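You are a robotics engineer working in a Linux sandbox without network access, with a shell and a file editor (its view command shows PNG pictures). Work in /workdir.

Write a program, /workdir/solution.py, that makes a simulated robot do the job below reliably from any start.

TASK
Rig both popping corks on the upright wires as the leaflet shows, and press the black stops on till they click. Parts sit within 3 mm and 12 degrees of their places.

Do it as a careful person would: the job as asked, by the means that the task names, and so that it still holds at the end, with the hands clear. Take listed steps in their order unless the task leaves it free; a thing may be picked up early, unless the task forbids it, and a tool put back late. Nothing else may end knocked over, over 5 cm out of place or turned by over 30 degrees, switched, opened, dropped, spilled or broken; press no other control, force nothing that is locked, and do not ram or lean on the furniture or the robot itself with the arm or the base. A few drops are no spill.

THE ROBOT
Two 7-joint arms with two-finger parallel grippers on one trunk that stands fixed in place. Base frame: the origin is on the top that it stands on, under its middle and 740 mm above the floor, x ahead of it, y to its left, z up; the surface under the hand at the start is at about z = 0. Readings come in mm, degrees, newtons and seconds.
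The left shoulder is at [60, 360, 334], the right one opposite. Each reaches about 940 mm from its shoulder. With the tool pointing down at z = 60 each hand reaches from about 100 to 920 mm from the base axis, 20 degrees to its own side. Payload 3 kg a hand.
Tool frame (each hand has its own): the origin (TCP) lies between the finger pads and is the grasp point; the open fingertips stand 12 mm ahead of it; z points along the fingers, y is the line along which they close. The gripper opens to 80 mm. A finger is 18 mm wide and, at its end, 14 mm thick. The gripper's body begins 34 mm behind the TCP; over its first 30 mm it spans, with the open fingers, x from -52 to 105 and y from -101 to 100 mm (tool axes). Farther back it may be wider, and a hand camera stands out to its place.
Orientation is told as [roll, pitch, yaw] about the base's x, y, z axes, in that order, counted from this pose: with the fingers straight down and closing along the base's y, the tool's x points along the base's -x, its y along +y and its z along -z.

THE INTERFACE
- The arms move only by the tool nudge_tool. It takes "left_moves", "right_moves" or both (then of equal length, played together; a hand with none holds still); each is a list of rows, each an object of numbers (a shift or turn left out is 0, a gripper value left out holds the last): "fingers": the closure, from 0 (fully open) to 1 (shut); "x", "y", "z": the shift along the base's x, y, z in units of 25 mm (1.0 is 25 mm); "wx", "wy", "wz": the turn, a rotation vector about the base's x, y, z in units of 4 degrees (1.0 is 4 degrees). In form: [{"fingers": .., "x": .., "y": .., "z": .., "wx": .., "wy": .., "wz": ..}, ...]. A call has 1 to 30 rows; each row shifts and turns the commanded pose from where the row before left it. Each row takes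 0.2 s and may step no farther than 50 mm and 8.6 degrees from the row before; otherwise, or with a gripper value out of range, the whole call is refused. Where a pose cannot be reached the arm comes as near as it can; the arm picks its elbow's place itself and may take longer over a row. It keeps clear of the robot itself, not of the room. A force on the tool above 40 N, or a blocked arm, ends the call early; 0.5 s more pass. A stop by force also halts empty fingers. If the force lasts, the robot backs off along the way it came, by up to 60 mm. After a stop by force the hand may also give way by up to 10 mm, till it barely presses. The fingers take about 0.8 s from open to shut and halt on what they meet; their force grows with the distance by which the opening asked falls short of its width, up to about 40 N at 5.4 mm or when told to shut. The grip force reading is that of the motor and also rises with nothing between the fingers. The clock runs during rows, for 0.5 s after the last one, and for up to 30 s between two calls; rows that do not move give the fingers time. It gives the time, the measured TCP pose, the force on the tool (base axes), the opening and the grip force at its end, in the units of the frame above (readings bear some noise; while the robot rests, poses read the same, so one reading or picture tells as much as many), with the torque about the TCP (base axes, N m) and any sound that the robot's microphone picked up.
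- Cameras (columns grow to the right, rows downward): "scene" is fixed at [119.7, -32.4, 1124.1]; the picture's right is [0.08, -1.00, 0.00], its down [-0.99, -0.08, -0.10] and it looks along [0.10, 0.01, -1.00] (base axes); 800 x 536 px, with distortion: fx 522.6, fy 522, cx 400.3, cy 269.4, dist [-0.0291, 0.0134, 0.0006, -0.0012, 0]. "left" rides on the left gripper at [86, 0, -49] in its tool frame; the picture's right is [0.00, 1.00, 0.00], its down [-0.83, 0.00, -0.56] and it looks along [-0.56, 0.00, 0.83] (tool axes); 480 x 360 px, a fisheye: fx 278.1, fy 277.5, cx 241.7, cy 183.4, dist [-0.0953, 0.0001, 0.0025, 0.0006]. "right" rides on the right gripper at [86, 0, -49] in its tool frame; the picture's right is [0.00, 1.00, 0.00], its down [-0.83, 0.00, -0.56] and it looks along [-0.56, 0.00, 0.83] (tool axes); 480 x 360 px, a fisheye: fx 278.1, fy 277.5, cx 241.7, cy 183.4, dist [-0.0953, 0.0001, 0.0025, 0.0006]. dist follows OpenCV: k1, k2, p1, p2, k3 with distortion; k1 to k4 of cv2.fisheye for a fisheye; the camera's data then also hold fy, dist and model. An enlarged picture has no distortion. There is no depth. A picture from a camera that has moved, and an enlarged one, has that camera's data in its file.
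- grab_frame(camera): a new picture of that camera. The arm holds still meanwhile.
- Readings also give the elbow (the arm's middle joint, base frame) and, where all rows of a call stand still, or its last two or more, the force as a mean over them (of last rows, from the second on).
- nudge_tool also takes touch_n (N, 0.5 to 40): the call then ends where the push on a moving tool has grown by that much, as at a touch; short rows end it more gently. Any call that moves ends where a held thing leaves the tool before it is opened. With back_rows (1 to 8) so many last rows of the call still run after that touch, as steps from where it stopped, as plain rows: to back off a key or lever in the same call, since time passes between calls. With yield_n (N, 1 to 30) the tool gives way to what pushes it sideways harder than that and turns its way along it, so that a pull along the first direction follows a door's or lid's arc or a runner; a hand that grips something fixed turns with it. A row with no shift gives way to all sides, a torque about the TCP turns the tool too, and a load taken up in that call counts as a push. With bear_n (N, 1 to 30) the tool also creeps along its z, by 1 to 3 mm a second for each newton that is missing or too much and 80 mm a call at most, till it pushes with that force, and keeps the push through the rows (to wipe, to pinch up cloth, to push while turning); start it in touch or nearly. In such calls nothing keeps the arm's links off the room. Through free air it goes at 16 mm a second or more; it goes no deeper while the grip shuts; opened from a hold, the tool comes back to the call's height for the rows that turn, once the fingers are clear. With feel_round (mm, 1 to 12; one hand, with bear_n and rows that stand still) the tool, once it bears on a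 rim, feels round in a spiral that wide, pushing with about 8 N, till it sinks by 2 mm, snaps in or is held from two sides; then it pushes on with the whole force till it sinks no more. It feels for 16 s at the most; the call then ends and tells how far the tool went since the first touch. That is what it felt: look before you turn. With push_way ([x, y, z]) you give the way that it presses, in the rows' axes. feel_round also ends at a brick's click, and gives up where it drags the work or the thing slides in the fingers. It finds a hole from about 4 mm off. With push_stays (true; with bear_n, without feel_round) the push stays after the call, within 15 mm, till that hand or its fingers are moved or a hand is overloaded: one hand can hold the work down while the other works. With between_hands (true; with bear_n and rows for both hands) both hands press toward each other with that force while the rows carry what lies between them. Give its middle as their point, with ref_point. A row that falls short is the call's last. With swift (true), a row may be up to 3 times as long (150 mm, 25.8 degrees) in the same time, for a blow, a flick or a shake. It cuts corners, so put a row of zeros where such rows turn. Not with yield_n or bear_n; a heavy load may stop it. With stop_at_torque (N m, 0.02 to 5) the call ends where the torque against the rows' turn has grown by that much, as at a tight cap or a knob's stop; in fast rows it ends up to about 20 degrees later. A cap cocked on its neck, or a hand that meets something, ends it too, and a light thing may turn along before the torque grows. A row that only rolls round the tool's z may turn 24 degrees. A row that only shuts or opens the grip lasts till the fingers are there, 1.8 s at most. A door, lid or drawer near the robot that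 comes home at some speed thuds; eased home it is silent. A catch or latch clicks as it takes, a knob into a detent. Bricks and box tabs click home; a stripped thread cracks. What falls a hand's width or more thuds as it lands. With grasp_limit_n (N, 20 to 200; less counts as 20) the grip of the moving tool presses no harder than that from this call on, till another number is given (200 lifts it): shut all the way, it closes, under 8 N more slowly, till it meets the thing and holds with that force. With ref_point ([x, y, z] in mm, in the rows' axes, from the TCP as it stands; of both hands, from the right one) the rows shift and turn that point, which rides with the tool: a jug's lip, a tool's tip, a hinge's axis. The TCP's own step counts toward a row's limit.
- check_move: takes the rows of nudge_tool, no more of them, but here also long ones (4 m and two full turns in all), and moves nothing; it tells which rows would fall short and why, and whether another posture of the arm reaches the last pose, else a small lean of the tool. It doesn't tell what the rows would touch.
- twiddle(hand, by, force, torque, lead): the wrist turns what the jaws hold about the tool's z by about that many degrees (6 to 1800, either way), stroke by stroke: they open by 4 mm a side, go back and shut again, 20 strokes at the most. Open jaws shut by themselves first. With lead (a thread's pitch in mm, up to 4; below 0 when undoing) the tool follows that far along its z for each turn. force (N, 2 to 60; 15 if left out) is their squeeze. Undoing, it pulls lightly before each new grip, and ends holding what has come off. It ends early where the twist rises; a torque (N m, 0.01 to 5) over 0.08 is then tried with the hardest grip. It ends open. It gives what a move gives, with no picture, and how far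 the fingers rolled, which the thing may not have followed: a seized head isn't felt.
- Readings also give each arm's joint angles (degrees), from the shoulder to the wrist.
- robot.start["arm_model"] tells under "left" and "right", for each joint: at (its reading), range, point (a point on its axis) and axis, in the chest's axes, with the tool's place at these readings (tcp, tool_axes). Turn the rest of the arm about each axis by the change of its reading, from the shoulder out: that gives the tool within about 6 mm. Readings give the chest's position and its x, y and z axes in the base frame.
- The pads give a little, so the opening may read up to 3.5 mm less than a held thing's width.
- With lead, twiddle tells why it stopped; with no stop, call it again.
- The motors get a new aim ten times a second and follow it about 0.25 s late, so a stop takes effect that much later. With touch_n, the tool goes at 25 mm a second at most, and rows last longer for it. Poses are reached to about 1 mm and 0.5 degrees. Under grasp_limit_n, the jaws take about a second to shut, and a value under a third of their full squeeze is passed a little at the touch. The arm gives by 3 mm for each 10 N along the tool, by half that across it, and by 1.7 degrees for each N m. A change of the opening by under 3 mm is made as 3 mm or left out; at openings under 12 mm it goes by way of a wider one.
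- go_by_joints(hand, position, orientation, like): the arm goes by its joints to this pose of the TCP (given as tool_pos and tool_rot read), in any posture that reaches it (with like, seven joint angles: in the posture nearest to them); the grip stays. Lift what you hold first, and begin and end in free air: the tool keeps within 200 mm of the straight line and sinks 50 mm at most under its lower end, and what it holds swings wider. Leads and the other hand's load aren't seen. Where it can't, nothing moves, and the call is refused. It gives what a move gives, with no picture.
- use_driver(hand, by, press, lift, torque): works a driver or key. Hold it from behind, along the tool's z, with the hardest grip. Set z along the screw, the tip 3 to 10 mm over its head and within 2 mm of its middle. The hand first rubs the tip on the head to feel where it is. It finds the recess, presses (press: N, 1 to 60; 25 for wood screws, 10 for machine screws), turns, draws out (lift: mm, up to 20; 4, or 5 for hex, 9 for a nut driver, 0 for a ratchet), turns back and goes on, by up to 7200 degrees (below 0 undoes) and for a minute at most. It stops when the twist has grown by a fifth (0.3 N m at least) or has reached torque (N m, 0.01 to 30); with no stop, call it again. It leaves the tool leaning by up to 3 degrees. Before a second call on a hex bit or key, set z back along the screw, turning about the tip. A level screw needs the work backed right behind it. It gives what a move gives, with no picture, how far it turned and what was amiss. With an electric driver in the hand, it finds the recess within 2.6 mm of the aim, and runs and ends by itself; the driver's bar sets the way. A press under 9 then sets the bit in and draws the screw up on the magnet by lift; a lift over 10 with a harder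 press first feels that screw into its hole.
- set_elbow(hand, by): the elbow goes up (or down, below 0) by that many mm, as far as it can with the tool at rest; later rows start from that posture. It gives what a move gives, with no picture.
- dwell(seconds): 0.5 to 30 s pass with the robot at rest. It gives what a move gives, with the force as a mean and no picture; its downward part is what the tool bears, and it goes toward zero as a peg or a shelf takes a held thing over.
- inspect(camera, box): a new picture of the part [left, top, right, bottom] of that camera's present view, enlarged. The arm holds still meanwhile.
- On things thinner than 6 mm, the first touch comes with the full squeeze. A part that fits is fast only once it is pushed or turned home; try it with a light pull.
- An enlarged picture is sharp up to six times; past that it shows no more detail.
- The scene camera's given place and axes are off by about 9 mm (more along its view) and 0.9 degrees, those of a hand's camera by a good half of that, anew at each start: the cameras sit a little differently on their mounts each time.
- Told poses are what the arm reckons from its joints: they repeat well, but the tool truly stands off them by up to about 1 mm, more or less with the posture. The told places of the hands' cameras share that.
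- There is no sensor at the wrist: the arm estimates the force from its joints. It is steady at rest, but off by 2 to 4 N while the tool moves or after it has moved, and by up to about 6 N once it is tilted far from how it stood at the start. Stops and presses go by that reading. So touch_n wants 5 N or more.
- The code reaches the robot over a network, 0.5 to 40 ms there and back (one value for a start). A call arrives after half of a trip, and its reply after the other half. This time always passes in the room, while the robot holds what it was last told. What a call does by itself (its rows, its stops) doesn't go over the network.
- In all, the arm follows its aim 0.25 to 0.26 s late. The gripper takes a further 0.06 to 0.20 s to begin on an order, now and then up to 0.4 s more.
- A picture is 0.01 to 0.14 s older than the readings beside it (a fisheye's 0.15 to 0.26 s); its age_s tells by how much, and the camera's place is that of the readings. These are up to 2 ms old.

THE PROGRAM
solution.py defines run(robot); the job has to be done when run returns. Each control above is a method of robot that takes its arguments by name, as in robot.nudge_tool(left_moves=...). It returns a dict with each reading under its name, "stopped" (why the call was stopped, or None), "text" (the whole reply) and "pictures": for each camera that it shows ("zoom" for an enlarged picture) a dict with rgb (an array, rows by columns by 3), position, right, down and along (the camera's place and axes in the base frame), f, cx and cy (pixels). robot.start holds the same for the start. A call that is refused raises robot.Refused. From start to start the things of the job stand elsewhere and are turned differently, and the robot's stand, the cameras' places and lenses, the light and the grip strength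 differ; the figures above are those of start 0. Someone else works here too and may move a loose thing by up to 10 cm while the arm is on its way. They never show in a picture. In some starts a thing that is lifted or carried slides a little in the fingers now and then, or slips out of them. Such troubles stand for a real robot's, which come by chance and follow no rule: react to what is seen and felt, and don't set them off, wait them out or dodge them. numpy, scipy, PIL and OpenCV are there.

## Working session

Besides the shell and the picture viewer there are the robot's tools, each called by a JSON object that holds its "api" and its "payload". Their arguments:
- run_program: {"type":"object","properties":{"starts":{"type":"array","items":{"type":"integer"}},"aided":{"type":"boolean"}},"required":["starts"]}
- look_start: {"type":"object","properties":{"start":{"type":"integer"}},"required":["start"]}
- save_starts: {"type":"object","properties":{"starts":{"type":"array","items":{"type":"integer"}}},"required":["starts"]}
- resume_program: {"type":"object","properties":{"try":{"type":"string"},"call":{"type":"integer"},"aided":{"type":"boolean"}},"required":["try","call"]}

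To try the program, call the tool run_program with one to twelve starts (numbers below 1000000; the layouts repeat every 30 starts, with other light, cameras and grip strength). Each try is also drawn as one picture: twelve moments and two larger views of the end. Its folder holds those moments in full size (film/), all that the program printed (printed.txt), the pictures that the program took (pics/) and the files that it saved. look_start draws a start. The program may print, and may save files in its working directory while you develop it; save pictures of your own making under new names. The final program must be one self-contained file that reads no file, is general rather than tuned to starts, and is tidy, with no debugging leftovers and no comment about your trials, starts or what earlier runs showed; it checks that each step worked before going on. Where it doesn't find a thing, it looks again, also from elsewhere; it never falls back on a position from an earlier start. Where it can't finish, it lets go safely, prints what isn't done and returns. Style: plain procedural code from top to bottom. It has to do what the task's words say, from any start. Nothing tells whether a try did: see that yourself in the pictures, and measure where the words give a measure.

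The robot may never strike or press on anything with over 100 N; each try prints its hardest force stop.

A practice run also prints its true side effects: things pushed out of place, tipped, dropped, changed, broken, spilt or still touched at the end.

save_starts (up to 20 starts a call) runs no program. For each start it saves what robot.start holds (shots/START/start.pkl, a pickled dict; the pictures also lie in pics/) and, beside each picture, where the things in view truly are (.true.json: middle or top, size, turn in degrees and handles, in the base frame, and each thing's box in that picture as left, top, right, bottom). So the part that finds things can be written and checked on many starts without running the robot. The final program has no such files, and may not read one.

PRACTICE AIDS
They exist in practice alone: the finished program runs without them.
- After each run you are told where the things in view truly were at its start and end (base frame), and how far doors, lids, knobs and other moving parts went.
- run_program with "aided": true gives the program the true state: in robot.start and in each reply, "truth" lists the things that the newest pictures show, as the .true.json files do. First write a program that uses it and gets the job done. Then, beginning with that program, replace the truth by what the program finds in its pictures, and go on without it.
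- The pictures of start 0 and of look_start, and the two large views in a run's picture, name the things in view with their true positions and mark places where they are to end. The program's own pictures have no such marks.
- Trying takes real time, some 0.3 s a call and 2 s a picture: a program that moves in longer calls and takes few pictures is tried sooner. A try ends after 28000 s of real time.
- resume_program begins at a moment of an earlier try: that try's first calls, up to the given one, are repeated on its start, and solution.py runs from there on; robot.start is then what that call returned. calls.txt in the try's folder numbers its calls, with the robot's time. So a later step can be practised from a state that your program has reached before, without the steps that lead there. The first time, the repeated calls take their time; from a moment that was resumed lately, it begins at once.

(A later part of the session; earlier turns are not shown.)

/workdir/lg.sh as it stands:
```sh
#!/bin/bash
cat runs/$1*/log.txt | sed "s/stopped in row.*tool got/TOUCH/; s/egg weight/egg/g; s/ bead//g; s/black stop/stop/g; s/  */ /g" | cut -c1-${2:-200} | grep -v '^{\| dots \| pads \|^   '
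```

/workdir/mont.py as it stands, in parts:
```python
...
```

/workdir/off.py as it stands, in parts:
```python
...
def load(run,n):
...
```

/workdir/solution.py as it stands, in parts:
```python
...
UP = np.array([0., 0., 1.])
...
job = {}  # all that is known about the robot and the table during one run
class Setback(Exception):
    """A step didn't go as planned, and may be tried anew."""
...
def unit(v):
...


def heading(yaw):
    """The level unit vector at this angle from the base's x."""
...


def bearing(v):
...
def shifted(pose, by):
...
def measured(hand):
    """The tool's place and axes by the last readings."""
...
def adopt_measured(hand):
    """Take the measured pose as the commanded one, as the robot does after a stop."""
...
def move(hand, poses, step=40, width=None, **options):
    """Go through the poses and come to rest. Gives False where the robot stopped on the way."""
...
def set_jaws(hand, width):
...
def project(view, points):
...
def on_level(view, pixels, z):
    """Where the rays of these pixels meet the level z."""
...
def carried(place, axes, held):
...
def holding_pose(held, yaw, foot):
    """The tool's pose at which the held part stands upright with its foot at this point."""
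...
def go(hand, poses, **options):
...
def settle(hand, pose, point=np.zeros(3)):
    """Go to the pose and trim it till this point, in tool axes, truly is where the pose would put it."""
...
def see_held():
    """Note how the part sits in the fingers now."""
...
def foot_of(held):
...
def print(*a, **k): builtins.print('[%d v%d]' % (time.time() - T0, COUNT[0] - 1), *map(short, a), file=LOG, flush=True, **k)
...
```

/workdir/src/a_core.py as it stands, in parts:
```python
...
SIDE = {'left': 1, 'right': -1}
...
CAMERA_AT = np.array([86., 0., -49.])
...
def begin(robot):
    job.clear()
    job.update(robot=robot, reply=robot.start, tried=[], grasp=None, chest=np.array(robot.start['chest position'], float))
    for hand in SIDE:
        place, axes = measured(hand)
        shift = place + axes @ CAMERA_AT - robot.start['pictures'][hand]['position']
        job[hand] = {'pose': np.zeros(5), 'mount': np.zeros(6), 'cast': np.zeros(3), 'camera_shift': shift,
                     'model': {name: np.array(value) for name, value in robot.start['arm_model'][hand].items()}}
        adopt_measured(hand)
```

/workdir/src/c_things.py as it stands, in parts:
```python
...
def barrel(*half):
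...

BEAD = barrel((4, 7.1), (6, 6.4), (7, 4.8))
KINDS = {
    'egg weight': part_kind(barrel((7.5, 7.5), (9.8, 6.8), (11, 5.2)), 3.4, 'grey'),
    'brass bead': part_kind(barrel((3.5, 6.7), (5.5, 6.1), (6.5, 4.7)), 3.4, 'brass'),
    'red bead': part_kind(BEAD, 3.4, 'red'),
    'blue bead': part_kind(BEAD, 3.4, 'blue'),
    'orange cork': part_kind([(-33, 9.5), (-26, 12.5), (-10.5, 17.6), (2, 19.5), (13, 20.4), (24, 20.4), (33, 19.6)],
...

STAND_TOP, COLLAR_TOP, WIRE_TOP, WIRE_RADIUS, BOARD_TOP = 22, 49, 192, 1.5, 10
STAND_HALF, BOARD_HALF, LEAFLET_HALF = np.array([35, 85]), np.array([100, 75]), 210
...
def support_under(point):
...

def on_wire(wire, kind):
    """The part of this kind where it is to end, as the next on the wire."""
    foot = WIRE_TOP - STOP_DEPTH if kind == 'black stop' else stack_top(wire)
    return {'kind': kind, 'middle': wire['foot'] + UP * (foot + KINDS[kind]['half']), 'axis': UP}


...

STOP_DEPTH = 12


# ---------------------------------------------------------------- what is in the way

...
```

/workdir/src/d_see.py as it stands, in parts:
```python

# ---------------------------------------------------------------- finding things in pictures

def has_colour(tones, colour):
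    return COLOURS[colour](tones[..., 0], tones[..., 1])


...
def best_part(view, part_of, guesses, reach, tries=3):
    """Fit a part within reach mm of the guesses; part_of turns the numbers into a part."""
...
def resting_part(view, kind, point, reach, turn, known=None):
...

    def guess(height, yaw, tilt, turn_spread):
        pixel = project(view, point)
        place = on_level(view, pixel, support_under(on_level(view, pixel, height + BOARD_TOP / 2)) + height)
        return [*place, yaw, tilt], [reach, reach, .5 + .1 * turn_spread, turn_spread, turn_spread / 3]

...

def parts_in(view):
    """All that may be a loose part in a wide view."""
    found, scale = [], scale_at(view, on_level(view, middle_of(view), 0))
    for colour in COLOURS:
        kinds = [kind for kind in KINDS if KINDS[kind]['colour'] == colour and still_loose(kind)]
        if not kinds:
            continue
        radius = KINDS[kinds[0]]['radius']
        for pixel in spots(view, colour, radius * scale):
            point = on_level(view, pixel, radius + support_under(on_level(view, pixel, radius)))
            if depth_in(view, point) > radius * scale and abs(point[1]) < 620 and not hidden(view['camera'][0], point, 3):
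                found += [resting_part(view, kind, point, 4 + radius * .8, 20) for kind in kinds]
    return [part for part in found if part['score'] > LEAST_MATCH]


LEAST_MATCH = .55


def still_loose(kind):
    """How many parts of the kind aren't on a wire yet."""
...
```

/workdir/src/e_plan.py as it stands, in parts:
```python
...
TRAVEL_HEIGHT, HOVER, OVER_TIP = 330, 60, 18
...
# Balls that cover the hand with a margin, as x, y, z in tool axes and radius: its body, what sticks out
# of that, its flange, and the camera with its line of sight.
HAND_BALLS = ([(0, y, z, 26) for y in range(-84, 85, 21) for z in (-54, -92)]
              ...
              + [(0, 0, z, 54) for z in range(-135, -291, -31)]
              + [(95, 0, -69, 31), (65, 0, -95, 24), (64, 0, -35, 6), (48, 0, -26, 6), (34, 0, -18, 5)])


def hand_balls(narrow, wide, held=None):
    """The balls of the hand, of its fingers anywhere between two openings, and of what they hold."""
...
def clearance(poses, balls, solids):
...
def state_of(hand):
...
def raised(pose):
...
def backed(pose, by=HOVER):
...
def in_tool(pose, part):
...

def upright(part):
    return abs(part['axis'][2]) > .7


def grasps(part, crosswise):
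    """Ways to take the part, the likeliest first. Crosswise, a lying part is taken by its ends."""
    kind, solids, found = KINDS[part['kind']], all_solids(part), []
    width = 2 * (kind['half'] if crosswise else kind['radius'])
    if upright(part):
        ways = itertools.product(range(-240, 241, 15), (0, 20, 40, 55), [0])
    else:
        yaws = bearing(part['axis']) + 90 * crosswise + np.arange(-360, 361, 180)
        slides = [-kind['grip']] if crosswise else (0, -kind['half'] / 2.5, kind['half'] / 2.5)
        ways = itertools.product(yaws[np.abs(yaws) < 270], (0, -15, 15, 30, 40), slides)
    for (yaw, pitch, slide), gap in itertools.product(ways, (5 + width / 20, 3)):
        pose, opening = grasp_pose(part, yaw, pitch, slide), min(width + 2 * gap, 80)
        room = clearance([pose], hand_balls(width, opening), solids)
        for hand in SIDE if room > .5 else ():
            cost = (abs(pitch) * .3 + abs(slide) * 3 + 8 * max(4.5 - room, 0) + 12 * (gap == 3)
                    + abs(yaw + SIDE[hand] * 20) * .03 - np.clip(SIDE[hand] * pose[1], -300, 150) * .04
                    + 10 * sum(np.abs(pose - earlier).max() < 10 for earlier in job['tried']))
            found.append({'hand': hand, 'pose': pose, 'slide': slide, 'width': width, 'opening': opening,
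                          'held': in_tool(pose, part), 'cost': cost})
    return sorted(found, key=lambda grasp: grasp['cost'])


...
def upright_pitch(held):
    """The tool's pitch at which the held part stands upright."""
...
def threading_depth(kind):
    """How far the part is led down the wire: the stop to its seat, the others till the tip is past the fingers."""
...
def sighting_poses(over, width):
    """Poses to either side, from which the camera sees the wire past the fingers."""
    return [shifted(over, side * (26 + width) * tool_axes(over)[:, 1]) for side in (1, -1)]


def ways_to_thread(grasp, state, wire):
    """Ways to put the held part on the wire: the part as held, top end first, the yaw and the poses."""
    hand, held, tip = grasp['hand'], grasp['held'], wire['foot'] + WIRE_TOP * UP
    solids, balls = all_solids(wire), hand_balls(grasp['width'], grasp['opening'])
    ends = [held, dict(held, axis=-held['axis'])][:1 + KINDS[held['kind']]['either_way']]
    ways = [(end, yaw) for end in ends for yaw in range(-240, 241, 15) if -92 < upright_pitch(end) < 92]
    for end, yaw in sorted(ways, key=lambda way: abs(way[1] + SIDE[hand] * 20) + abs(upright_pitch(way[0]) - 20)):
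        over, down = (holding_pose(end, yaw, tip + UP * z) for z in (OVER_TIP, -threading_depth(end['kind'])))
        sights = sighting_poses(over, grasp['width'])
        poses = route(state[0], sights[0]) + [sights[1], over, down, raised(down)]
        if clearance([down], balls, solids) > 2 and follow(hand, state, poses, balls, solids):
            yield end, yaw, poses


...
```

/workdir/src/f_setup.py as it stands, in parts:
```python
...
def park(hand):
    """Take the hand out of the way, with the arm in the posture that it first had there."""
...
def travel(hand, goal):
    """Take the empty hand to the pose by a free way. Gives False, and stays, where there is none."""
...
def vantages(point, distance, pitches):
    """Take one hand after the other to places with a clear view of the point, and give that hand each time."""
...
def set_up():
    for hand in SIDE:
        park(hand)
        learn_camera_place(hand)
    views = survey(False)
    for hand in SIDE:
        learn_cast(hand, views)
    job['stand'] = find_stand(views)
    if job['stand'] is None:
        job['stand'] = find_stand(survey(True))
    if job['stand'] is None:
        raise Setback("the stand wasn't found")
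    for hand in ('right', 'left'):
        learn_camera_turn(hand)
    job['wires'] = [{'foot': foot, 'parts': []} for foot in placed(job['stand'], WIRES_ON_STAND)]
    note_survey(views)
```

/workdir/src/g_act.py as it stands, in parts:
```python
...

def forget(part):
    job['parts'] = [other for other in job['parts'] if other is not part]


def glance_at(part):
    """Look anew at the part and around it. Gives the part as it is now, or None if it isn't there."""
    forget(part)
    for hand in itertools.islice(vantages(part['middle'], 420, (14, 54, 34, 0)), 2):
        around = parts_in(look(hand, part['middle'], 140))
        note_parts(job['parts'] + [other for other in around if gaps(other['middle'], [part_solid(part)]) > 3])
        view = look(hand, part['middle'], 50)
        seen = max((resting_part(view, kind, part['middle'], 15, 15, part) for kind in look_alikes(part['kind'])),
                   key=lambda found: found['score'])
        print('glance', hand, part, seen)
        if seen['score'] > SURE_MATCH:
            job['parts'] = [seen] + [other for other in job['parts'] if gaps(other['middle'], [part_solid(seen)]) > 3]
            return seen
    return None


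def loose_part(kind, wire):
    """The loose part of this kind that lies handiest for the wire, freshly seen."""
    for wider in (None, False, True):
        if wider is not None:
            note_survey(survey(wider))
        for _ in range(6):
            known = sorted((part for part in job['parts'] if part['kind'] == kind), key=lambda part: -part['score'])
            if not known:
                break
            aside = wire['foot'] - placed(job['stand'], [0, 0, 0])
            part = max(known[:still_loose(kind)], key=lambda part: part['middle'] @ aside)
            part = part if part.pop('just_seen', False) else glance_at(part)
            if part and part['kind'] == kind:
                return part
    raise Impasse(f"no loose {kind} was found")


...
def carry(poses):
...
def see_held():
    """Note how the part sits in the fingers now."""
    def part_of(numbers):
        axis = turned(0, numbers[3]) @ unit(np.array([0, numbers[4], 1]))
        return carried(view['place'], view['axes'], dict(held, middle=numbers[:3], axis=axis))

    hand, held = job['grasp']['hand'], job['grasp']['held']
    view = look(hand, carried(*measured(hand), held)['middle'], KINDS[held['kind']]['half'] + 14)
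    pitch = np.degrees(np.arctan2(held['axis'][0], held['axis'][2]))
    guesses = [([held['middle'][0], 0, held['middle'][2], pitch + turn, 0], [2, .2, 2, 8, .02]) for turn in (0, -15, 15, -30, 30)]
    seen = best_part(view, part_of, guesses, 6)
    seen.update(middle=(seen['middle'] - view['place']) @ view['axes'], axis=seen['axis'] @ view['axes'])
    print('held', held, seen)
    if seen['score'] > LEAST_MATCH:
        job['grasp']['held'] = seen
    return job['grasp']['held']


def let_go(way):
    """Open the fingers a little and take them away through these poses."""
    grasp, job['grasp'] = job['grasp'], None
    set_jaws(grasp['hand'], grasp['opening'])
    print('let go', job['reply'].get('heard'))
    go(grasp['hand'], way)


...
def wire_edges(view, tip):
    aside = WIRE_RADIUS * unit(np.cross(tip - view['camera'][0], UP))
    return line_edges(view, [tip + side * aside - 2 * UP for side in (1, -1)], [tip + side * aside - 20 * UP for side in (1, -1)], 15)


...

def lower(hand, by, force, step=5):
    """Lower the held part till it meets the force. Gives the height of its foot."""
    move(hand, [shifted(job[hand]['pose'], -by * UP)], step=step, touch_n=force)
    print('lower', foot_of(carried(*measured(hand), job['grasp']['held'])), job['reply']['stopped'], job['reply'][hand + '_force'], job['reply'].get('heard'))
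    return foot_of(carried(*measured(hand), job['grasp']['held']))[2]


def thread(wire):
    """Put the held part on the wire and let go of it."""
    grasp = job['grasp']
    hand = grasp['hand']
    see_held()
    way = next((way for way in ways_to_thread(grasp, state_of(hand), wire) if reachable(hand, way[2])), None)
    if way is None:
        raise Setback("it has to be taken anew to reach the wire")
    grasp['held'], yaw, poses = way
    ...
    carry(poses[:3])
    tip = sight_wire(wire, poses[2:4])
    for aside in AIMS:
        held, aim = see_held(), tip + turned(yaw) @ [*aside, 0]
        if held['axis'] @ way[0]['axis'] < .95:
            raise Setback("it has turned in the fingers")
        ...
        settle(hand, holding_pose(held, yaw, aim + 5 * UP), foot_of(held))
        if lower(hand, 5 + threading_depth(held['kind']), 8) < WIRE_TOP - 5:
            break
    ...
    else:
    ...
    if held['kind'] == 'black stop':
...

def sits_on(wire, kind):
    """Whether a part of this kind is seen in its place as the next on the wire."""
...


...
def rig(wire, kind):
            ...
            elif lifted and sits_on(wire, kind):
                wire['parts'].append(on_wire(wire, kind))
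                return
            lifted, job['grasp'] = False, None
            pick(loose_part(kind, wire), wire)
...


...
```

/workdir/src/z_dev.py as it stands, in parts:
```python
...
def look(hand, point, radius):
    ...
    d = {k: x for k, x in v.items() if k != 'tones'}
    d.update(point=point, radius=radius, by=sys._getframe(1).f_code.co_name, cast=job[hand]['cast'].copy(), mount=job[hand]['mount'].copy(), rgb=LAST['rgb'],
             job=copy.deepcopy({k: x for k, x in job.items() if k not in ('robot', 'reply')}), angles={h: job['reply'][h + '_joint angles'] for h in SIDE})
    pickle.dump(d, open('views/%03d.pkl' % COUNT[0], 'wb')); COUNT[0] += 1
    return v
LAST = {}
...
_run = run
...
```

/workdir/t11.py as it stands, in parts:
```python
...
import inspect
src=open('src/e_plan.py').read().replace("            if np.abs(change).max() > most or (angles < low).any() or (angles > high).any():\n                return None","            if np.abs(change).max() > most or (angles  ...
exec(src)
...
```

View /workdir/v/x.png

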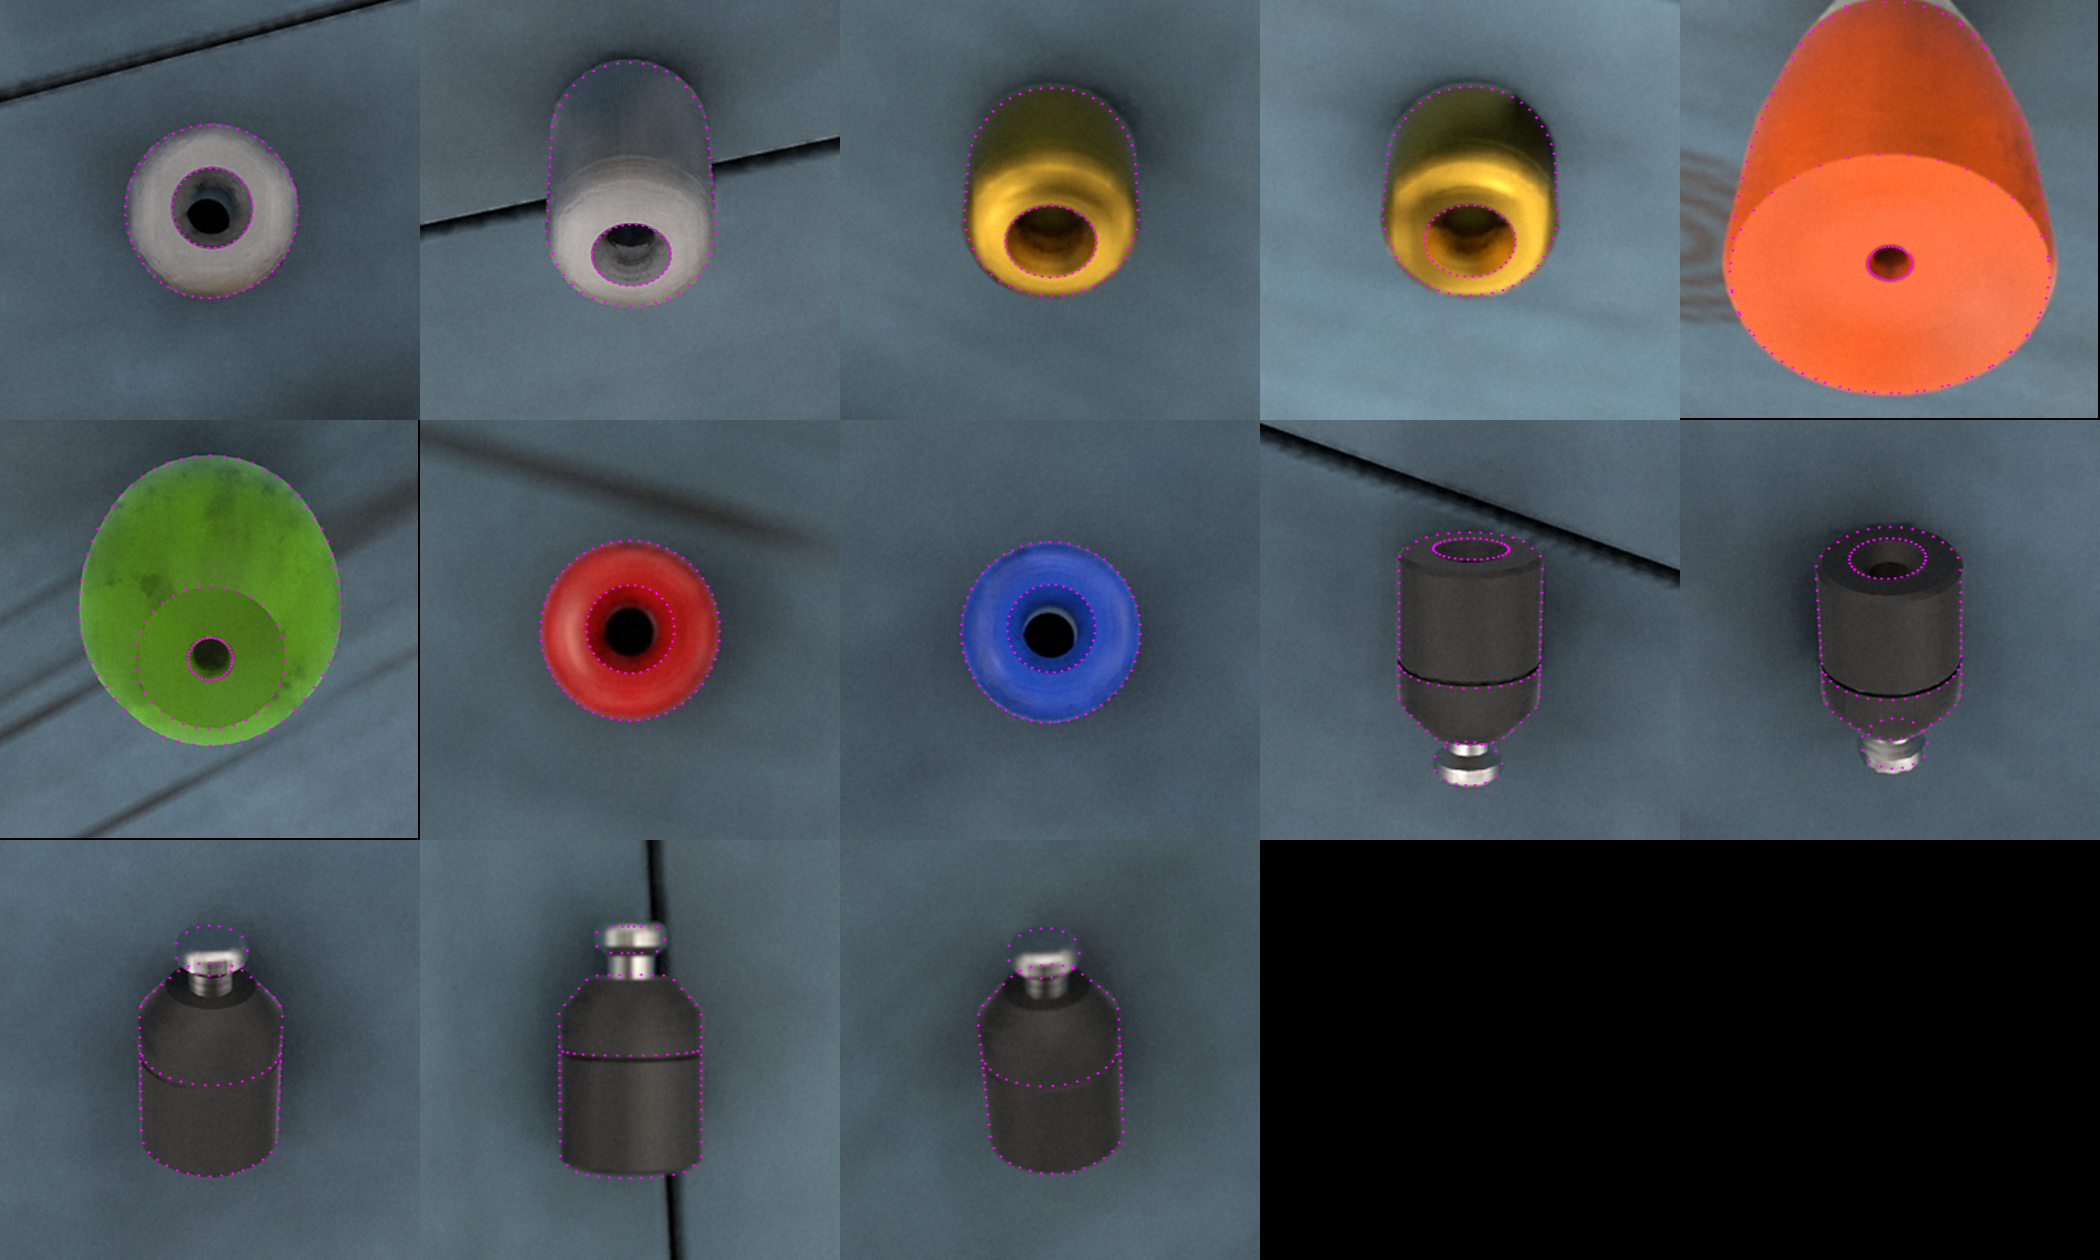

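```bash
cd /workdir && cat > res.sh <<'E'
#!/bin/bash
# res.sh RUN VIEW body.py : build a solution that restores the job at that view; prints the call number
d=$(ls -d runs/$1*|head -1); n=$(printf %03d $2)
cat src/*.py > solution.py
cat >> solution.py <<F
def restore(robot):
    v=pickle.load(open('/workdir/$d/views/$n.pkl','rb'));job.clear();job.update(v['job'],robot=robot,reply=robot.start)
F
cat $3 >> solution.py
echo $d; grep inspect $d/calls.txt | sed -n "$(( $2 + 1 ))p"
E
chmod +x res.sh; cat > x2.py <<'E'
def run(robot):
    restore(robot);hand='right';tip=np.array([390.48,-59.72,192]);held=dict(job['grasp']['held'],middle=np.array([.2,0,6.3]),axis=-UP);job['grasp']['held']=held
    for opts in (dict(touch_n=8),dict(touch_n=16),dict(touch_n=10,yield_n=3)):
      for a in ((-4,0),(-3,0),(-2,0),(-1,0),(0,0),(1,0),(2,0),(-1,2),(-1,-2)):
        aim=tip+[*a,0]
        go(hand,[holding_pose(held,15,aim+12*UP)]);settle(hand,holding_pose(held,15,aim+5*UP),foot_of(held))
        move(hand,[shifted(job[hand]['pose'],-17*UP)],step=4,**opts)
        print(opts,a,foot_of(carried(*measured(hand),held))-tip,bool(job['reply']['stopped']),job['reply'][hand+'_force'],job['reply'][hand+'_tool_rot'])
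        adopt_measured(hand) if 'yield_n' in opts else 0
        go(hand,[shifted(job[hand]['pose'],20*UP)])
      see_held();job['grasp']['held']=held
E
./res.sh 013 68 x2.py
```

```text
runs/013_start0
236 270.4 s inspect
```

{"api": "resume_program", "payload": {"try": "013_start0", "call": 236}}

```text
start 0: the program crashed; ended at 328 s after 47 calls; force stops 0; side effects: pc clacker0 is still touched; picture: runs/014_start0/film.png
truly, at the start (base frame, mm): egg weight middle [254.0, 246.0, 11.0], turned -106.0 degrees; brass bead middle [362.0, -431.0, 7.0], turned 117.0 degrees; orange popping cork middle [546.0, -227.0, 33.0], turned 45.0 degrees; red bead middle [165.0, -229.0, 7.0], turned 94.0 degrees; egg weight middle [514.0, 166.0, 11.0], turned 99.0 degrees; brass bead middle [330.0, -109.0, 7.0], turned -175.0 degrees; green popping cork middle [137.0, 75.0, 33.0], turned 79.0 degrees; blue bead middle [205.0, 235.0, 7.0], turned 49.0 degrees; line stop middle [249.0, 18.0, 7.0], turned 19.0 degrees; line stop middle [520.0, -141.0, 7.0], turned 87.0 degrees; cork peg board middle [380.0, 225.0, 9.0], turned -90.0 degrees; cork leaflet middle [669.0, 81.0, 133.0], turned -85.0 degrees; bead peg board middle [380.0, -245.0, 9.0], turned -90.0 degrees
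truly, at the end (base frame, mm): egg weight middle [389.0, 40.0, 61.0], turned -107.0 degrees; brass bead middle [390.0, -62.0, 206.0], turned -53.0 degrees; orange popping cork middle [546.0, -227.0, 33.0], turned 45.0 degrees; red bead middle [165.0, -229.0, 7.0], turned 94.0 degrees; egg weight middle [391.0, -60.0, 61.0], turned 97.0 degrees; brass bead middle [390.0, 39.0, 79.0], turned 166.0 degrees; green popping cork middle [137.0, 75.0, 33.0], turned 79.0 degrees; blue bead middle [205.0, 235.0, 7.0], turned 49.0 degrees; line stop middle [249.0, 18.0, 7.0], turned 19.0 degrees; line stop middle [520.0, -141.0, 7.0], turned 87.0 degrees; bead peg board middle [380.0, -245.0, 9.0], turned -90.0 degrees; cork leaflet middle [669.0, 81.0, 133.0], turned -85.0 degrees; cork peg board middle [380.0, 225.0, 9.0], turned -90.0 degrees
Traceback (most recent call last):
  File "solution.py", line 1332, in run
    see_held();job['grasp']['held']=held
    ~~~~~~~~^^
  File "solution.py", line 1147, in see_held
    view = look(hand, carried(*measured(hand), held)['middle'], KINDS[held['kind']]['half'] + 14)
  File "solution.py", line 1305, in look
    v = _look(hand, point, radius)
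  File "solution.py", line 169, in look
    lens = job['robot'].start['pictures'][hand]
           ~~~~~~~~~~~~~~~~~~~~~~~~~~~~~~^^^^^^
KeyError: 'right'
```

```bash
cd /workdir && ./lg.sh 014; cat runs/014*/log.txt | head -20; python - <<'E'
p='src/a_core.py';s=open(p).read()
s=s.replace("    lens = job['robot'].start['pictures'][hand]\n","    lens = job[hand]['lens']\n")
s=s.replace("""        shift = place + axes @ CAMERA_AT - robot.start['pictures'][hand]['position']
        job[hand] = {'pose': np.zeros(5), 'mount': np.zeros(6), 'cast': np.zeros(3), 'camera_shift': shift,
""","""        lens = robot.start['pictures'][hand]
        job[hand] = {'pose': np.zeros(5), 'mount': np.zeros(6), 'cast': np.zeros(3), 'lens': lens,
                     'camera_shift': place + axes @ CAMERA_AT - lens['position'],
""")
open(p,'w').write(s)
p='src/z_dev.py';s=open(p).read()
s=s.replace("    pickle.dump(d, open(","    for h in SIDE: d['job'][h]['lens']['rgb'] = np.zeros((360, 480, 0))\n    pickle.dump(d, open(")
open(p,'w').write(s)
E
sed -i "s/^def run(robot):/def run(robot):\n    restore(robot);job['right']['lens']=pickle.load(open('\/workdir\/shots\/0\/start.pkl','rb'))['pictures']['right']/; s/    restore(robot);hand/    hand/" x2.py; sed -i "s/for opts in (dict(touch_n=8),/for opts in (/" x2.py; ./res.sh 013 68 x2.py
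```

```text
[191 v-1] {8} (-4 0) [ -1.85 -0.26 -10.4 ] False (5.30 0.90 5.30) (0.30 -0.20 15.10)
[198 v-1] {8} (-3 0) [ -2.18 -0.19 -12.1 ] False (5.00 -1.80 1.70) (0.20 0.00 15.10)
[207 v-1] {8} (-2 0) [ -1.98 -0.09 -11.8 ] False (0.90 0.40 2.40) (0.20 0.00 15.10)
[214 v-1] {8} (-1 0) [-1.28 0.21 -2.4 ] True (0.40 -0.50 2.60) (0.20 0.00 15.10)
[220 v-1] {8} (0 0) [-0.38 -0.1 -1.9 ] True (1.00 -1.40 1.10) (-0.30 0.10 15.20)
[225 v-1] {8} (1 0) [1.14 0.4 0.1 ] True (-0.30 -0.70 4.10) (0.10 -0.10 14.80)
[233 v-1] {8} (2 0) [ 2.62 -0.41 -0.4 ] True (0.60 0.60 2.90) (0.10 0.00 14.80)
[240 v-1] {8} (-1 2) [-1.08 0.79 -2.6 ] True (0.70 -0.60 1.40) (0.10 0.00 14.80)
[248 v-1] {8} (-1 -2) [ -1.34 -1.17 -11.5 ] False (1.30 1.20 4.00) (-0.20 -0.10 15.30)
[191 v-1] {8} (-4 0) [ -1.85  -0.26 -10.4 ] False (5.30 0.90 5.30) (0.30 -0.20 15.10)
[198 v-1] {8} (-3 0) [ -2.18  -0.19 -12.1 ] False (5.00 -1.80 1.70) (0.20 0.00 15.10)
[207 v-1] {8} (-2 0) [ -1.98  -0.09 -11.8 ] False (0.90 0.40 2.40) (0.20 0.00 15.10)
[214 v-1] {8} (-1 0) [-1.28  0.21 -2.4 ] True (0.40 -0.50 2.60) (0.20 0.00 15.10)
[220 v-1] {8} (0 0) [-0.38 -0.1  -1.9 ] True (1.00 -1.40 1.10) (-0.30 0.10 15.20)
[225 v-1] {8} (1 0) [1.14 0.4  0.1 ] True (-0.30 -0.70 4.10) (0.10 -0.10 14.80)
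[233 v-1] {8} (2 0) [ 2.62 -0.41 -0.4 ] True (0.60 0.60 2.90) (0.10 0.00 14.80)
[240 v-1] {8} (-1 2) [-1.08  0.79 -2.6 ] True (0.70 -0.60 1.40) (0.10 0.00 14.80)
[248 v-1] {8} (-1 -2) [ -1.34  -1.17 -11.5 ] False (1.30 1.20 4.00) (-0.20 -0.10 15.30)
runs/013_start0
236 270.4 s inspect
```

{"api": "resume_program", "payload": {"try": "013_start0", "call": 236}}

```text
start 0: the program crashed; ended at 329 s after 48 calls; force stops 0; side effects: pc clacker0 is still touched; picture: runs/015_start0/film.png
truly, at the start (base frame, mm): egg weight middle [254.0, 246.0, 11.0], turned -106.0 degrees; brass bead middle [362.0, -431.0, 7.0], turned 117.0 degrees; orange popping cork middle [546.0, -227.0, 33.0], turned 45.0 degrees; red bead middle [165.0, -229.0, 7.0], turned 94.0 degrees; egg weight middle [514.0, 166.0, 11.0], turned 99.0 degrees; brass bead middle [330.0, -109.0, 7.0], turned -175.0 degrees; green popping cork middle [137.0, 75.0, 33.0], turned 79.0 degrees; blue bead middle [205.0, 235.0, 7.0], turned 49.0 degrees; line stop middle [249.0, 18.0, 7.0], turned 19.0 degrees; line stop middle [520.0, -141.0, 7.0], turned 87.0 degrees; cork peg board middle [380.0, 225.0, 9.0], turned -90.0 degrees; cork leaflet middle [669.0, 81.0, 133.0], turned -85.0 degrees; bead peg board middle [380.0, -245.0, 9.0], turned -90.0 degrees
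truly, at the end (base frame, mm): egg weight middle [389.0, 40.0, 61.0], turned -107.0 degrees; brass bead middle [391.0, -62.0, 208.0], turned -54.0 degrees; orange popping cork middle [546.0, -227.0, 33.0], turned 45.0 degrees; red bead middle [165.0, -229.0, 7.0], turned 94.0 degrees; egg weight middle [391.0, -60.0, 61.0], turned 97.0 degrees; brass bead middle [390.0, 39.0, 79.0], turned 166.0 degrees; green popping cork middle [137.0, 75.0, 33.0], turned 79.0 degrees; blue bead middle [205.0, 235.0, 7.0], turned 49.0 degrees; line stop middle [249.0, 18.0, 7.0], turned 19.0 degrees; line stop middle [520.0, -141.0, 7.0], turned 87.0 degrees; bead peg board middle [380.0, -245.0, 9.0], turned -90.0 degrees; cork leaflet middle [669.0, 81.0, 133.0], turned -85.0 degrees; cork peg board middle [380.0, 225.0, 9.0], turned -90.0 degrees
Traceback (most recent call last):
  File "solution.py", line 1335, in run
    see_held();job['grasp']['held']=held
    ~~~~~~~~^^
  File "solution.py", line 1148, in see_held
    view = look(hand, carried(*measured(hand), held)['middle'], KINDS[held['kind']]['half'] + 14)
  File "solution.py", line 1310, in look
    for h in SIDE: d['job'][h]['lens']['rgb'] = np.zeros((360, 480, 0))
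                   ~~~~~~~~~~~^^^^^^^^
KeyError: 'lens'
```

```bash
cd /workdir && cat runs/015*/log.txt; tail -3 runs/015*/calls.txt;  grep -c . runs/013*/calls.txt
```

```text
[7 v-1] {16} (-4 0) [ -2.05  -0.26 -10.7 ] False (7.20 -1.40 3.60) (0.30 -0.20 15.10)
[16 v-1] {16} (-3 0) [ -2.36  -0.38 -10.9 ] False (3.70 -0.70 3.80) (0.20 -0.10 15.10)
[24 v-1] {16} (-2 0) [ -2.18   0.01 -12.1 ] False (2.00 0.00 3.30) (0.20 0.00 15.20)
[32 v-1] {16} (-1 0) [ -1.78  -0.19 -11.9 ] False (1.00 0.00 1.20) (0.20 0.00 15.20)
[39 v-1] {16} (0 0) [-0.48  0.21 -1.9 ] True (-0.60 -1.80 1.60) (0.20 0.00 15.10)
[45 v-1] {16} (1 0) [ 1.9   0.69 -0.5 ] True (0.00 0.20 2.70) (-0.30 0.20 15.10)
[52 v-1] {16} (2 0) [ 2.76  0.3  -1.9 ] True (0.60 -0.40 1.20) (0.10 -0.20 14.80)
[59 v-1] {16} (-1 2) [-0.26  0.2  -6.  ] True (1.80 -1.80 0.40) (0.10 -0.10 14.80)
[68 v-1] {16} (-1 -2) [-0.19 -0.51 -8.4 ] False (0.20 2.50 11.30) (0.00 -0.40 15.10)
282 328.3 s nudge_tool
283 329.4 s nudge_tool
284 329.4 s inspect
626
```

```bash
cd /workdir && cat > t16.py <<'E'
exec(open('off.py').read())
for n in (116,151):
    v=load(13,n);g=job['grasp'];w=job['wires'][n>130]
    for p in (-86,-88,-90,-60,-45,75,86,90):
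        g['held']['axis']=np.array([np.sin(np.radians(p)),0,-np.cos(np.radians(p))]);t=time.time()
        print(n,p,sorted(y for _,y,_ in ways_to_thread(g,state_of(g['hand']),w)),time.time()-t)
E
OMP_NUM_THREADS=1 python t16.py; awk '$2>=525 && $2<=560' runs/013*/calls.txt | awk '{print $4}' | uniq -c | tr '\n' ';'
```

```text
116 -86 [-120, -105, -90, -75] 0.14068293571472168
116 -88 [] 0.007745504379272461
116 -90 [] 0.007710456848144531
116 -60 [-225, -195, -180, -165, -150, -135, -120, -105, -90, -75] 0.39142346382141113
116 -45 [-240, -225, -210, -195, -180, -165, -150, -135, -120, -105, -90, -75, 0, 15, 30, 45, 60] 0.4777657985687256
116 75 [-195, -180, -165, 30, 45, 60, 75, 90, 105] 0.3599076271057129
116 86 [-195, -180, -165, 60, 75, 90, 105] 0.2888476848602295
116 90 [-195, -180, -165, 60, 75, 90, 105] 0.26792025566101074
151 -86 [135, 150] 0.15346312522888184
151 -88 [135] 0.12950420379638672
151 -90 [] 0.12728667259216309
151 -60 [105, 120, 150, 165, 180, 195] 0.32822418212890625
151 -45 [90, 105, 120, 135, 150, 165, 180, 195, 210, 225, 240] 0.4575841426849365
151 75 [-105, -90, -75, -60, -45, -30, 165, 180, 195] 0.19728517532348633
151 86 [-90, -75, -60, -45, -30, 165, 180] 0.18872642517089844
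151 90 [-90, -75, -60, -45, 165, 180] 0.18157291412353516
      1 nudge_tool;      1 check_move;      1 nudge_tool;      2 inspect;      1 check_move;      2 nudge_tool;      1 go_by_joints;      1 check_move;      1 nudge_tool;      1 inspect;      6 nudge_tool;      1 inspect;      1 nudge_tool;      1 inspect;      1 check_move;
```

```bash
cd /workdir && python - <<'E'
p='src/c_things.py';s=open(p).read()
s=s.replace("BEAD = barrel((4, 7.1), (6, 6.4), (7, 4.8))","BEAD = barrel((4, 7), (6, 6.3), (7, 4.8))")
s=s.replace("STAND_TOP, COLLAR_TOP, WIRE_TOP, WIRE_RADIUS, BOARD_TOP = 22, 49, 192, 1.5, 10","STAND_TOP, COLLAR_TOP, WIRE_TOP, WIRE_RADIUS, STOP_DEPTH, BOARD_TOP = 22, 50, 192, 1.5, 10, 10")
s=s.replace("\n\nSTOP_DEPTH = 12\n","")
open(p,'w').write(s)

p='src/d_see.py';s=open(p).read()
a=s.index("    def guess(height");b=s.index("def parts_in")
s=s[:a]+'''    def guess(height, yaw, tilt):
        place = on_level(view, pixel, support_under(on_level(view, pixel, height + BOARD_TOP / 2)) + height)
        if tilt in (0, 180):
            return [*place, 0, tilt], [reach, reach, .3, .01, .01]
        ends = [support_under(place + end * (shape['half'] + 3) * heading(yaw)) for end in (1, -1)]
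        may_lean = ends[0] != ends[1] or 'cork' in kind
        return [*place, yaw, tilt], [reach, reach, 2.5 if may_lean else .3, turn, 7 if may_lean else .5]

    shape, pixel = KINDS[kind], project(view, point)
    yaws = list(range(0, 180 if shape['either_way'] else 360, turn))
    guesses = [guess(shape['half'], 0, tilt) for tilt in ((0, 180) if kind == 'orange cork' else (0,))]
    guesses += [guess(shape['radius'] - (90 - shape['tilt']) * .4, yaw, shape['tilt']) for yaw in yaws]
    if known is not None and not upright(known):
        tilt = np.degrees(np.arccos(known['axis'][2]))
        guesses.append(guess(shape['radius'], bearing(known['axis']), tilt if abs(tilt - 90) > 4 else 90))
    return best_part(view, part_of, guesses, reach)


def look_alikes(colour):
    """The kinds of this colour of which a part is still loose."""
    return [kind for kind in KINDS if KINDS[kind]['colour'] == colour and still_loose(kind)]


'''+s[b:]
s=s.replace("""        kinds = [kind for kind in KINDS if KINDS[kind]['colour'] == colour and still_loose(kind)]
""","""        kinds = look_alikes(colour)
""")
s=s.replace("\n\nLEAST_MATCH = .55\n","")
s=s.replace("finding things in pictures\n","finding things in pictures\n\nLEAST_MATCH = .55\n\n")
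open(p,'w').write(s)

p='src/e_plan.py';s=open(p).read()
s=s.replace("its flange, and the camera with its line of sight.","its flange, and the camera. The camera's line of sight to the fingers has balls of its own.")
s=s.replace("""              + [(95, 0, -69, 31), (65, 0, -95, 24), (64, 0, -35, 6), (48, 0, -26, 6), (34, 0, -18, 5)])
""","""              + [(95, 0, -69, 31), (65, 0, -95, 24)])
SIGHT_BALLS = [(64, 0, -35, 6), (48, 0, -26, 6), (34, 0, -18, 5)]
""")
s=s.replace("""        room = clearance([pose], hand_balls(width, opening), solids)
        for hand in SIDE if room > .5 else ():
            cost = (abs(pitch) * .3 + abs(slide)""","""        room, held = clearance([pose], np.r_[hand_balls(width, opening), SIGHT_BALLS], solids), in_tool(pose, part)
        # A camera that looks along the hole sees best where it is.
        askew = abs(np.cross(held['axis'], unit(CAMERA_AT))[1])
        for hand in SIDE if room > .5 else ():
            cost = (15 * askew + 6 * (pitch > 45) + abs(slide)""")
s=s.replace("'held': in_tool(pose, part), 'cost': cost}","'held': held, 'cost': cost}")
s=s.replace("if -92 < upright_pitch(end) < 92]","if abs(upright_pitch(end)) < 100]")
s=s.replace("abs(upright_pitch(way[0]) - 20))","abs(upright_pitch(way[0]) - 60) * 3)")
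s=s.replace("return [shifted(over, side * (26 + width)","return [shifted(backed(over, abs(over[4]) / 2.5), side * (26 + width)")
a=s.index("def upright(part)");b=s.index("def grasps(")
up=s[a:b];s=s[:a]+s[b:]
open(p,'w').write(s)
p='src/c_things.py';s=open(p).read()
s=s.replace("def on_wire(",up+"def on_wire(")
open(p,'w').write(s)

p='src/g_act.py';s=open(p).read()
s=s.replace("for kind in look_alikes(part['kind'])),","for kind in kinds),")
s=s.replace("""    forget(part)
    for hand in itertools.islice(vantages(part['middle'], 420""","""    forget(part)
    kinds = look_alikes(KINDS[part['kind']]['colour'])
    for hand in itertools.islice(vantages(part['middle'], 420""")
s=s.replace("""            job['parts'] = [seen] + [""","""            seen['checked'] = True
            job['parts'] = [seen] + [""")
s=s.replace("""            known = sorted((part for part in job['parts'] if part['kind'] == kind), key=lambda part: -part['score'])
            if not known:""","""            known = sorted((part for part in job['parts'] if part['kind'] == kind), key=lambda part: -part['score'])
            known = known or [part for part in job['parts']
                              if KINDS[part['kind']]['colour'] == KINDS[kind]['colour'] and 'checked' not in part]
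            if not known:""")
a=s.index("    guesses = [([held['middle'][0]");b=s.index("def let_go")
s=s[:a]+'''    before = np.array([held['middle'][0], 0, held['middle'][2], pitch, 0])
    still = best_part(view, part_of, [(before, [.3, .2, .3, .8, .01])], 2)
    slid = best_part(view, part_of, [(before + [0, 0, 0, turn, 0], [4, .2, 4, 8, .02]) for turn in range(-45, 46, 15)], 9)
    seen = slid if slid['score'] > still['score'] + .08 else still
    loc = lambda q: ((q['middle'] - view['place']) @ view['axes'], upright_pitch({'axis': q['axis'] @ view['axes']}), q['score'])
    print('held', held['middle'], upright_pitch(held), 'still', loc(still), 'slid', loc(slid), 'SLID' * (seen is slid))
    if seen['score'] > .45:
        job['grasp']['held'] = dict(seen, middle=(seen['middle'] - view['place']) @ view['axes'], axis=seen['axis'] @ view['axes'])
    return job['grasp']['held']


'''+s[b:]
s=s.replace("side * aside - 20 * UP","side * aside - 16 * UP")
a=s.index("def lower(");b=s.index("def thread(")
s=s[:a]+'''def lower(hand, wire, by, force):
    """Lower the hand till it meets the force, and note whether a stop clicks home on the wire."""
    move(hand, [shifted(job[hand]['pose'], -by * UP)], step=3, touch_n=force)
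    print('lower', job['grasp'] and foot_of(carried(*measured(hand), job['grasp']['held'])) - wire['foot'], bool(job['reply']['stopped']), job['reply'][hand + '_force'], job['reply'].get('heard'))
    wire['clicked'] |= any(sound in str(job['reply'].get('heard')) for sound in ('snap', 'click'))


def press(hand, wire):
    """Press on, harder each time, till the stop clicks."""
    for force in (16, 24, 32):
        if not wire['clicked']:
            lower(hand, wire, 3 + force / 2.5, force)


def press_from_above(wire):
    """Press a stop that sits on the wire with the tips of the shut fingers."""
    knob = wire['foot'] + UP * (WIRE_TOP - STOP_DEPTH + 2 * KINDS['black stop']['half'])
    for hand, yaw in itertools.product(SIDE, (0, 90, -90)):
        if travel(hand, np.r_[knob + 50 * UP, yaw, 0]):
            set_jaws(hand, 0)
            settle(hand, np.r_[knob + 24 * UP, yaw, 0])
            lower(hand, wire, 16, 8)
            press(hand, wire)
            park(hand)
            return


'''+s[b:]
a=s.index("        if lower(hand, 5 +");b=s.index("def sits_on")
s=s[:a]+'''        lower(hand, wire, 5 + threading_depth(held['kind']), 11)
        if foot_of(carried(*measured(hand), held))[2] < WIRE_TOP - 5 or wire['clicked']:
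            break
        carry([shifted(job[hand]['pose'], OVER_TIP * UP)])
    else:
        raise Setback("it didn't go onto the wire")
    if held['kind'] == 'black stop':
        press(hand, wire)
    let_go([raised(job[hand]['pose'])])


AIMS = [(0, 0), (-1.7, 0), (1.7, 0), (0, 1.7), (0, -1.7), (-3.4, 0), (3.4, 0), (-5, 0), (5, 0)]


'''+s[b:]
s=s.replace("""                wire['parts'].append(on_wire(wire, kind))
                return
""","""                if kind == 'black stop' and not wire['clicked']:
                    press_from_above(wire)
                wire['parts'].append(on_wire(wire, kind))
                return
""")
open(p,'w').write(s)
p='src/f_setup.py';s=open(p).read()
s=s.replace("{'foot': foot, 'parts': []}","{'foot': foot, 'parts': [], 'clicked': False}")
open(p,'w').write(s)
p='src/z_dev.py';s=open(p).read()
s=s.replace("""def run(robot):
    try: _run(robot)""","""class Spy:
    def __init__(self, robot): self.r = robot
    def __getattr__(self, name):
        f = getattr(self.r, name)
        if name != 'inspect': return f
        def g(**k):
            r = f(**k); LAST['truth'] = r.get('truth'); return r
        return g
def run(robot):
    try: _run(Spy(robot))""")
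s=s.replace("rgb=LAST['rgb'],","rgb=LAST['rgb'], truth=LAST.get('truth'),")
open(p,'w').write(s)
E
cat src/*.py > solution.py; python -c "
import runpy,os;os.makedirs('/tmp/q',exist_ok=True);os.chdir('/tmp/q');runpy.run_path('/workdir/solution.py')"
```

```text
(no output)
```

{"api": "run_program", "payload": {"starts": [1,2,3,4], "aided": true}}

```text
start 1: the program ran to its end; ended at 529 s after 502 calls; force stops 0; side effects: none; picture: runs/016_start1/film.png
truly, at the start (base frame, mm): egg weight middle [225.0, -130.0, 11.0], turned 177.0 degrees; brass bead middle [483.0, -407.0, 7.0], turned -21.0 degrees; orange popping cork middle [403.0, -2.0, 33.0], turned 47.0 degrees; red bead middle [473.0, -227.0, 7.0], turned -68.0 degrees; egg weight middle [429.0, -96.0, 11.0], turned -145.0 degrees; brass bead middle [244.0, 4.0, 7.0], turned 60.0 degrees; green popping cork middle [184.0, 117.0, 33.0], turned 139.0 degrees; blue bead middle [190.0, 229.0, 7.0], turned 59.0 degrees; line stop middle [409.0, -165.0, 7.0], turned -44.0 degrees; line stop middle [205.0, -84.0, 7.0], turned -103.0 degrees; cork leaflet middle [612.0, -120.0, 133.0], turned -88.0 degrees; bead peg board middle [330.0, -295.0, 9.0], turned -90.0 degrees
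truly, at the end (base frame, mm):

start 2: the program ran to its end; ended at 441 s after 368 calls; force stops 0; side effects: none; picture: runs/016_start2/film.png
truly, at the start (base frame, mm): egg weight middle [456.0, -82.0, 11.0], turned -60.0 degrees; brass bead middle [449.0, -175.0, 7.0], turned 8.0 degrees; orange popping cork middle [236.0, -201.0, 43.0], turned -34.0 degrees; red bead middle [498.0, -41.0, 7.0], turned -103.0 degrees; egg weight middle [383.0, 180.0, 21.0], turned 109.0 degrees; brass bead middle [305.0, -62.0, 7.0], turned -69.0 degrees; green popping cork middle [350.0, 341.0, 33.0], turned -111.0 degrees; blue bead middle [434.0, 173.0, 17.0], turned -82.0 degrees; line stop middle [291.0, -400.0, 7.0], turned 13.0 degrees; line stop middle [452.0, -418.0, 7.0], turned -114.0 degrees; cork leaflet middle [657.0, -193.0, 133.0], turned -80.0 degrees; cork peg board middle [473.0, 159.0, 9.0], turned -91.0 degrees
truly, at the end (base frame, mm): egg weight middle [390.0, -110.0, 61.0], turned -64.0 degrees; brass bead middle [390.0, -109.0, 79.0], turned 46.0 degrees; orange popping cork middle [390.0, -10.0, 118.0], turned -34.0 degrees; red bead middle [498.0, -41.0, 7.0], turned -103.0 degrees; egg weight middle [390.0, -10.0, 61.0], turned 80.0 degrees; brass bead middle [390.0, -10.0, 79.0], turned -179.0 degrees; green popping cork middle [391.0, -110.0, 118.0], turned -110.0 degrees; blue bead middle [434.0, 173.0, 17.0], turned -82.0 degrees; line stop middle [291.0, -400.0, 7.0], turned 13.0 degrees; line stop middle [452.0, -418.0, 7.0], turned -114.0 degrees; bead peg board middle [320.0, -271.0, 9.0], turned -91.0 degrees

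start 3: the program ran to its end; ended at 758 s after 586 calls; force stops 0; side effects: none; picture: runs/016_start3/film.png
truly, at the start (base frame, mm): egg weight middle [429.0, 395.0, 21.0], turned -125.0 degrees; brass bead middle [208.0, -178.0, 7.0], turned 67.0 degrees; orange popping cork middle [515.0, -168.0, 43.0], turned -92.0 degrees; red bead middle [318.0, -260.0, 6.0], turned -85.0 degrees; brass bead middle [345.0, 231.0, 17.0], turned -119.0 degrees; green popping cork middle [496.0, 337.0, 43.0], turned 8.0 degrees; blue bead middle [240.0, 59.0, 7.0], turned -158.0 degrees; line stop middle [272.0, -44.0, 7.0], turned 133.0 degrees; line stop middle [459.0, -30.0, 7.0], turned -148.0 degrees; cork leaflet middle [689.0, -62.0, 133.0], turned -91.0 degrees; cork peg board middle [403.0, 321.0, 9.0], turned -75.0 degrees; bead peg board middle [431.0, -208.0, 9.0], turned -90.0 degrees
truly, at the end (base frame, mm): egg weight middle [390.0, 89.0, 61.0], turned 142.0 degrees; brass bead middle [390.0, 90.0, 79.0], turned 84.0 degrees; orange popping cork middle [390.0, 90.0, 118.0], turned -123.0 degrees; red bead middle [390.0, 90.0, 158.0], turned 143.0 degrees; egg weight middle [390.0, -11.0, 61.0], turned -128.0 degrees; brass bead middle [390.0, -11.0, 79.0], turned 38.0 degrees; green popping cork middle [391.0, -10.0, 118.0], turned 11.0 degrees; blue bead middle [390.0, -10.0, 158.0], turned -83.0 degrees; line stop middle [390.0, -10.0, 193.0], turned -115.0 degrees; line stop middle [390.0, 90.0, 193.0], turned 56.0 degrees; cork peg board middle [403.0, 321.0, 9.0], turned -75.0 degrees

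start 4: the program ran to its end; ended at 211 s after 183 calls; force stops 0; side effects: none; picture: runs/016_start4/film.png
truly, at the start (base frame, mm): egg weight middle [210.0, 235.0, 21.0], turned -63.0 degrees; brass bead middle [191.0, -111.0, 7.0], turned -106.0 degrees; orange popping cork middle [475.0, -274.0, 43.0], turned 90.0 degrees; red bead middle [175.0, -260.0, 7.0], turned -173.0 degrees; egg weight middle [468.0, -17.0, 11.0], turned -121.0 degrees; brass bead middle [321.0, 154.0, 17.0], turned -3.0 degrees; green popping cork middle [441.0, 196.0, 33.0], turned 37.0 degrees; blue bead middle [258.0, 146.0, 17.0], turned 55.0 degrees; line stop middle [458.0, -324.0, 17.0], turned -112.0 degrees; line stop middle [201.0, -341.0, 7.0], turned -7.0 degrees; cork leaflet middle [617.0, -17.0, 133.0], turned -95.0 degrees; bead peg board middle [384.0, -272.0, 9.0], turned -89.0 degrees; cork peg board middle [273.0, 151.0, 9.0], turned -116.0 degrees
truly, at the end (base frame, mm): egg weight middle [389.0, -10.0, 61.0], turned -63.0 degrees; brass bead middle [191.0, -111.0, 7.0], turned -106.0 degrees; orange popping cork middle [475.0, -274.0, 43.0], turned 90.0 degrees; red bead middle [175.0, -260.0, 7.0], turned -173.0 degrees; egg weight middle [468.0, -17.0, 11.0], turned -121.0 degrees; brass bead middle [321.0, 154.0, 17.0], turned -3.0 degrees; green popping cork middle [441.0, 196.0, 33.0], turned 37.0 degrees; blue bead middle [258.0, 146.0, 17.0], turned 55.0 degrees; line stop middle [458.0, -324.0, 17.0], turned -112.0 degrees; line stop middle [201.0, -341.0, 7.0], turned -7.0 degrees; bead peg board middle [384.0, -272.0, 9.0], turned -89.0 degrees
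```

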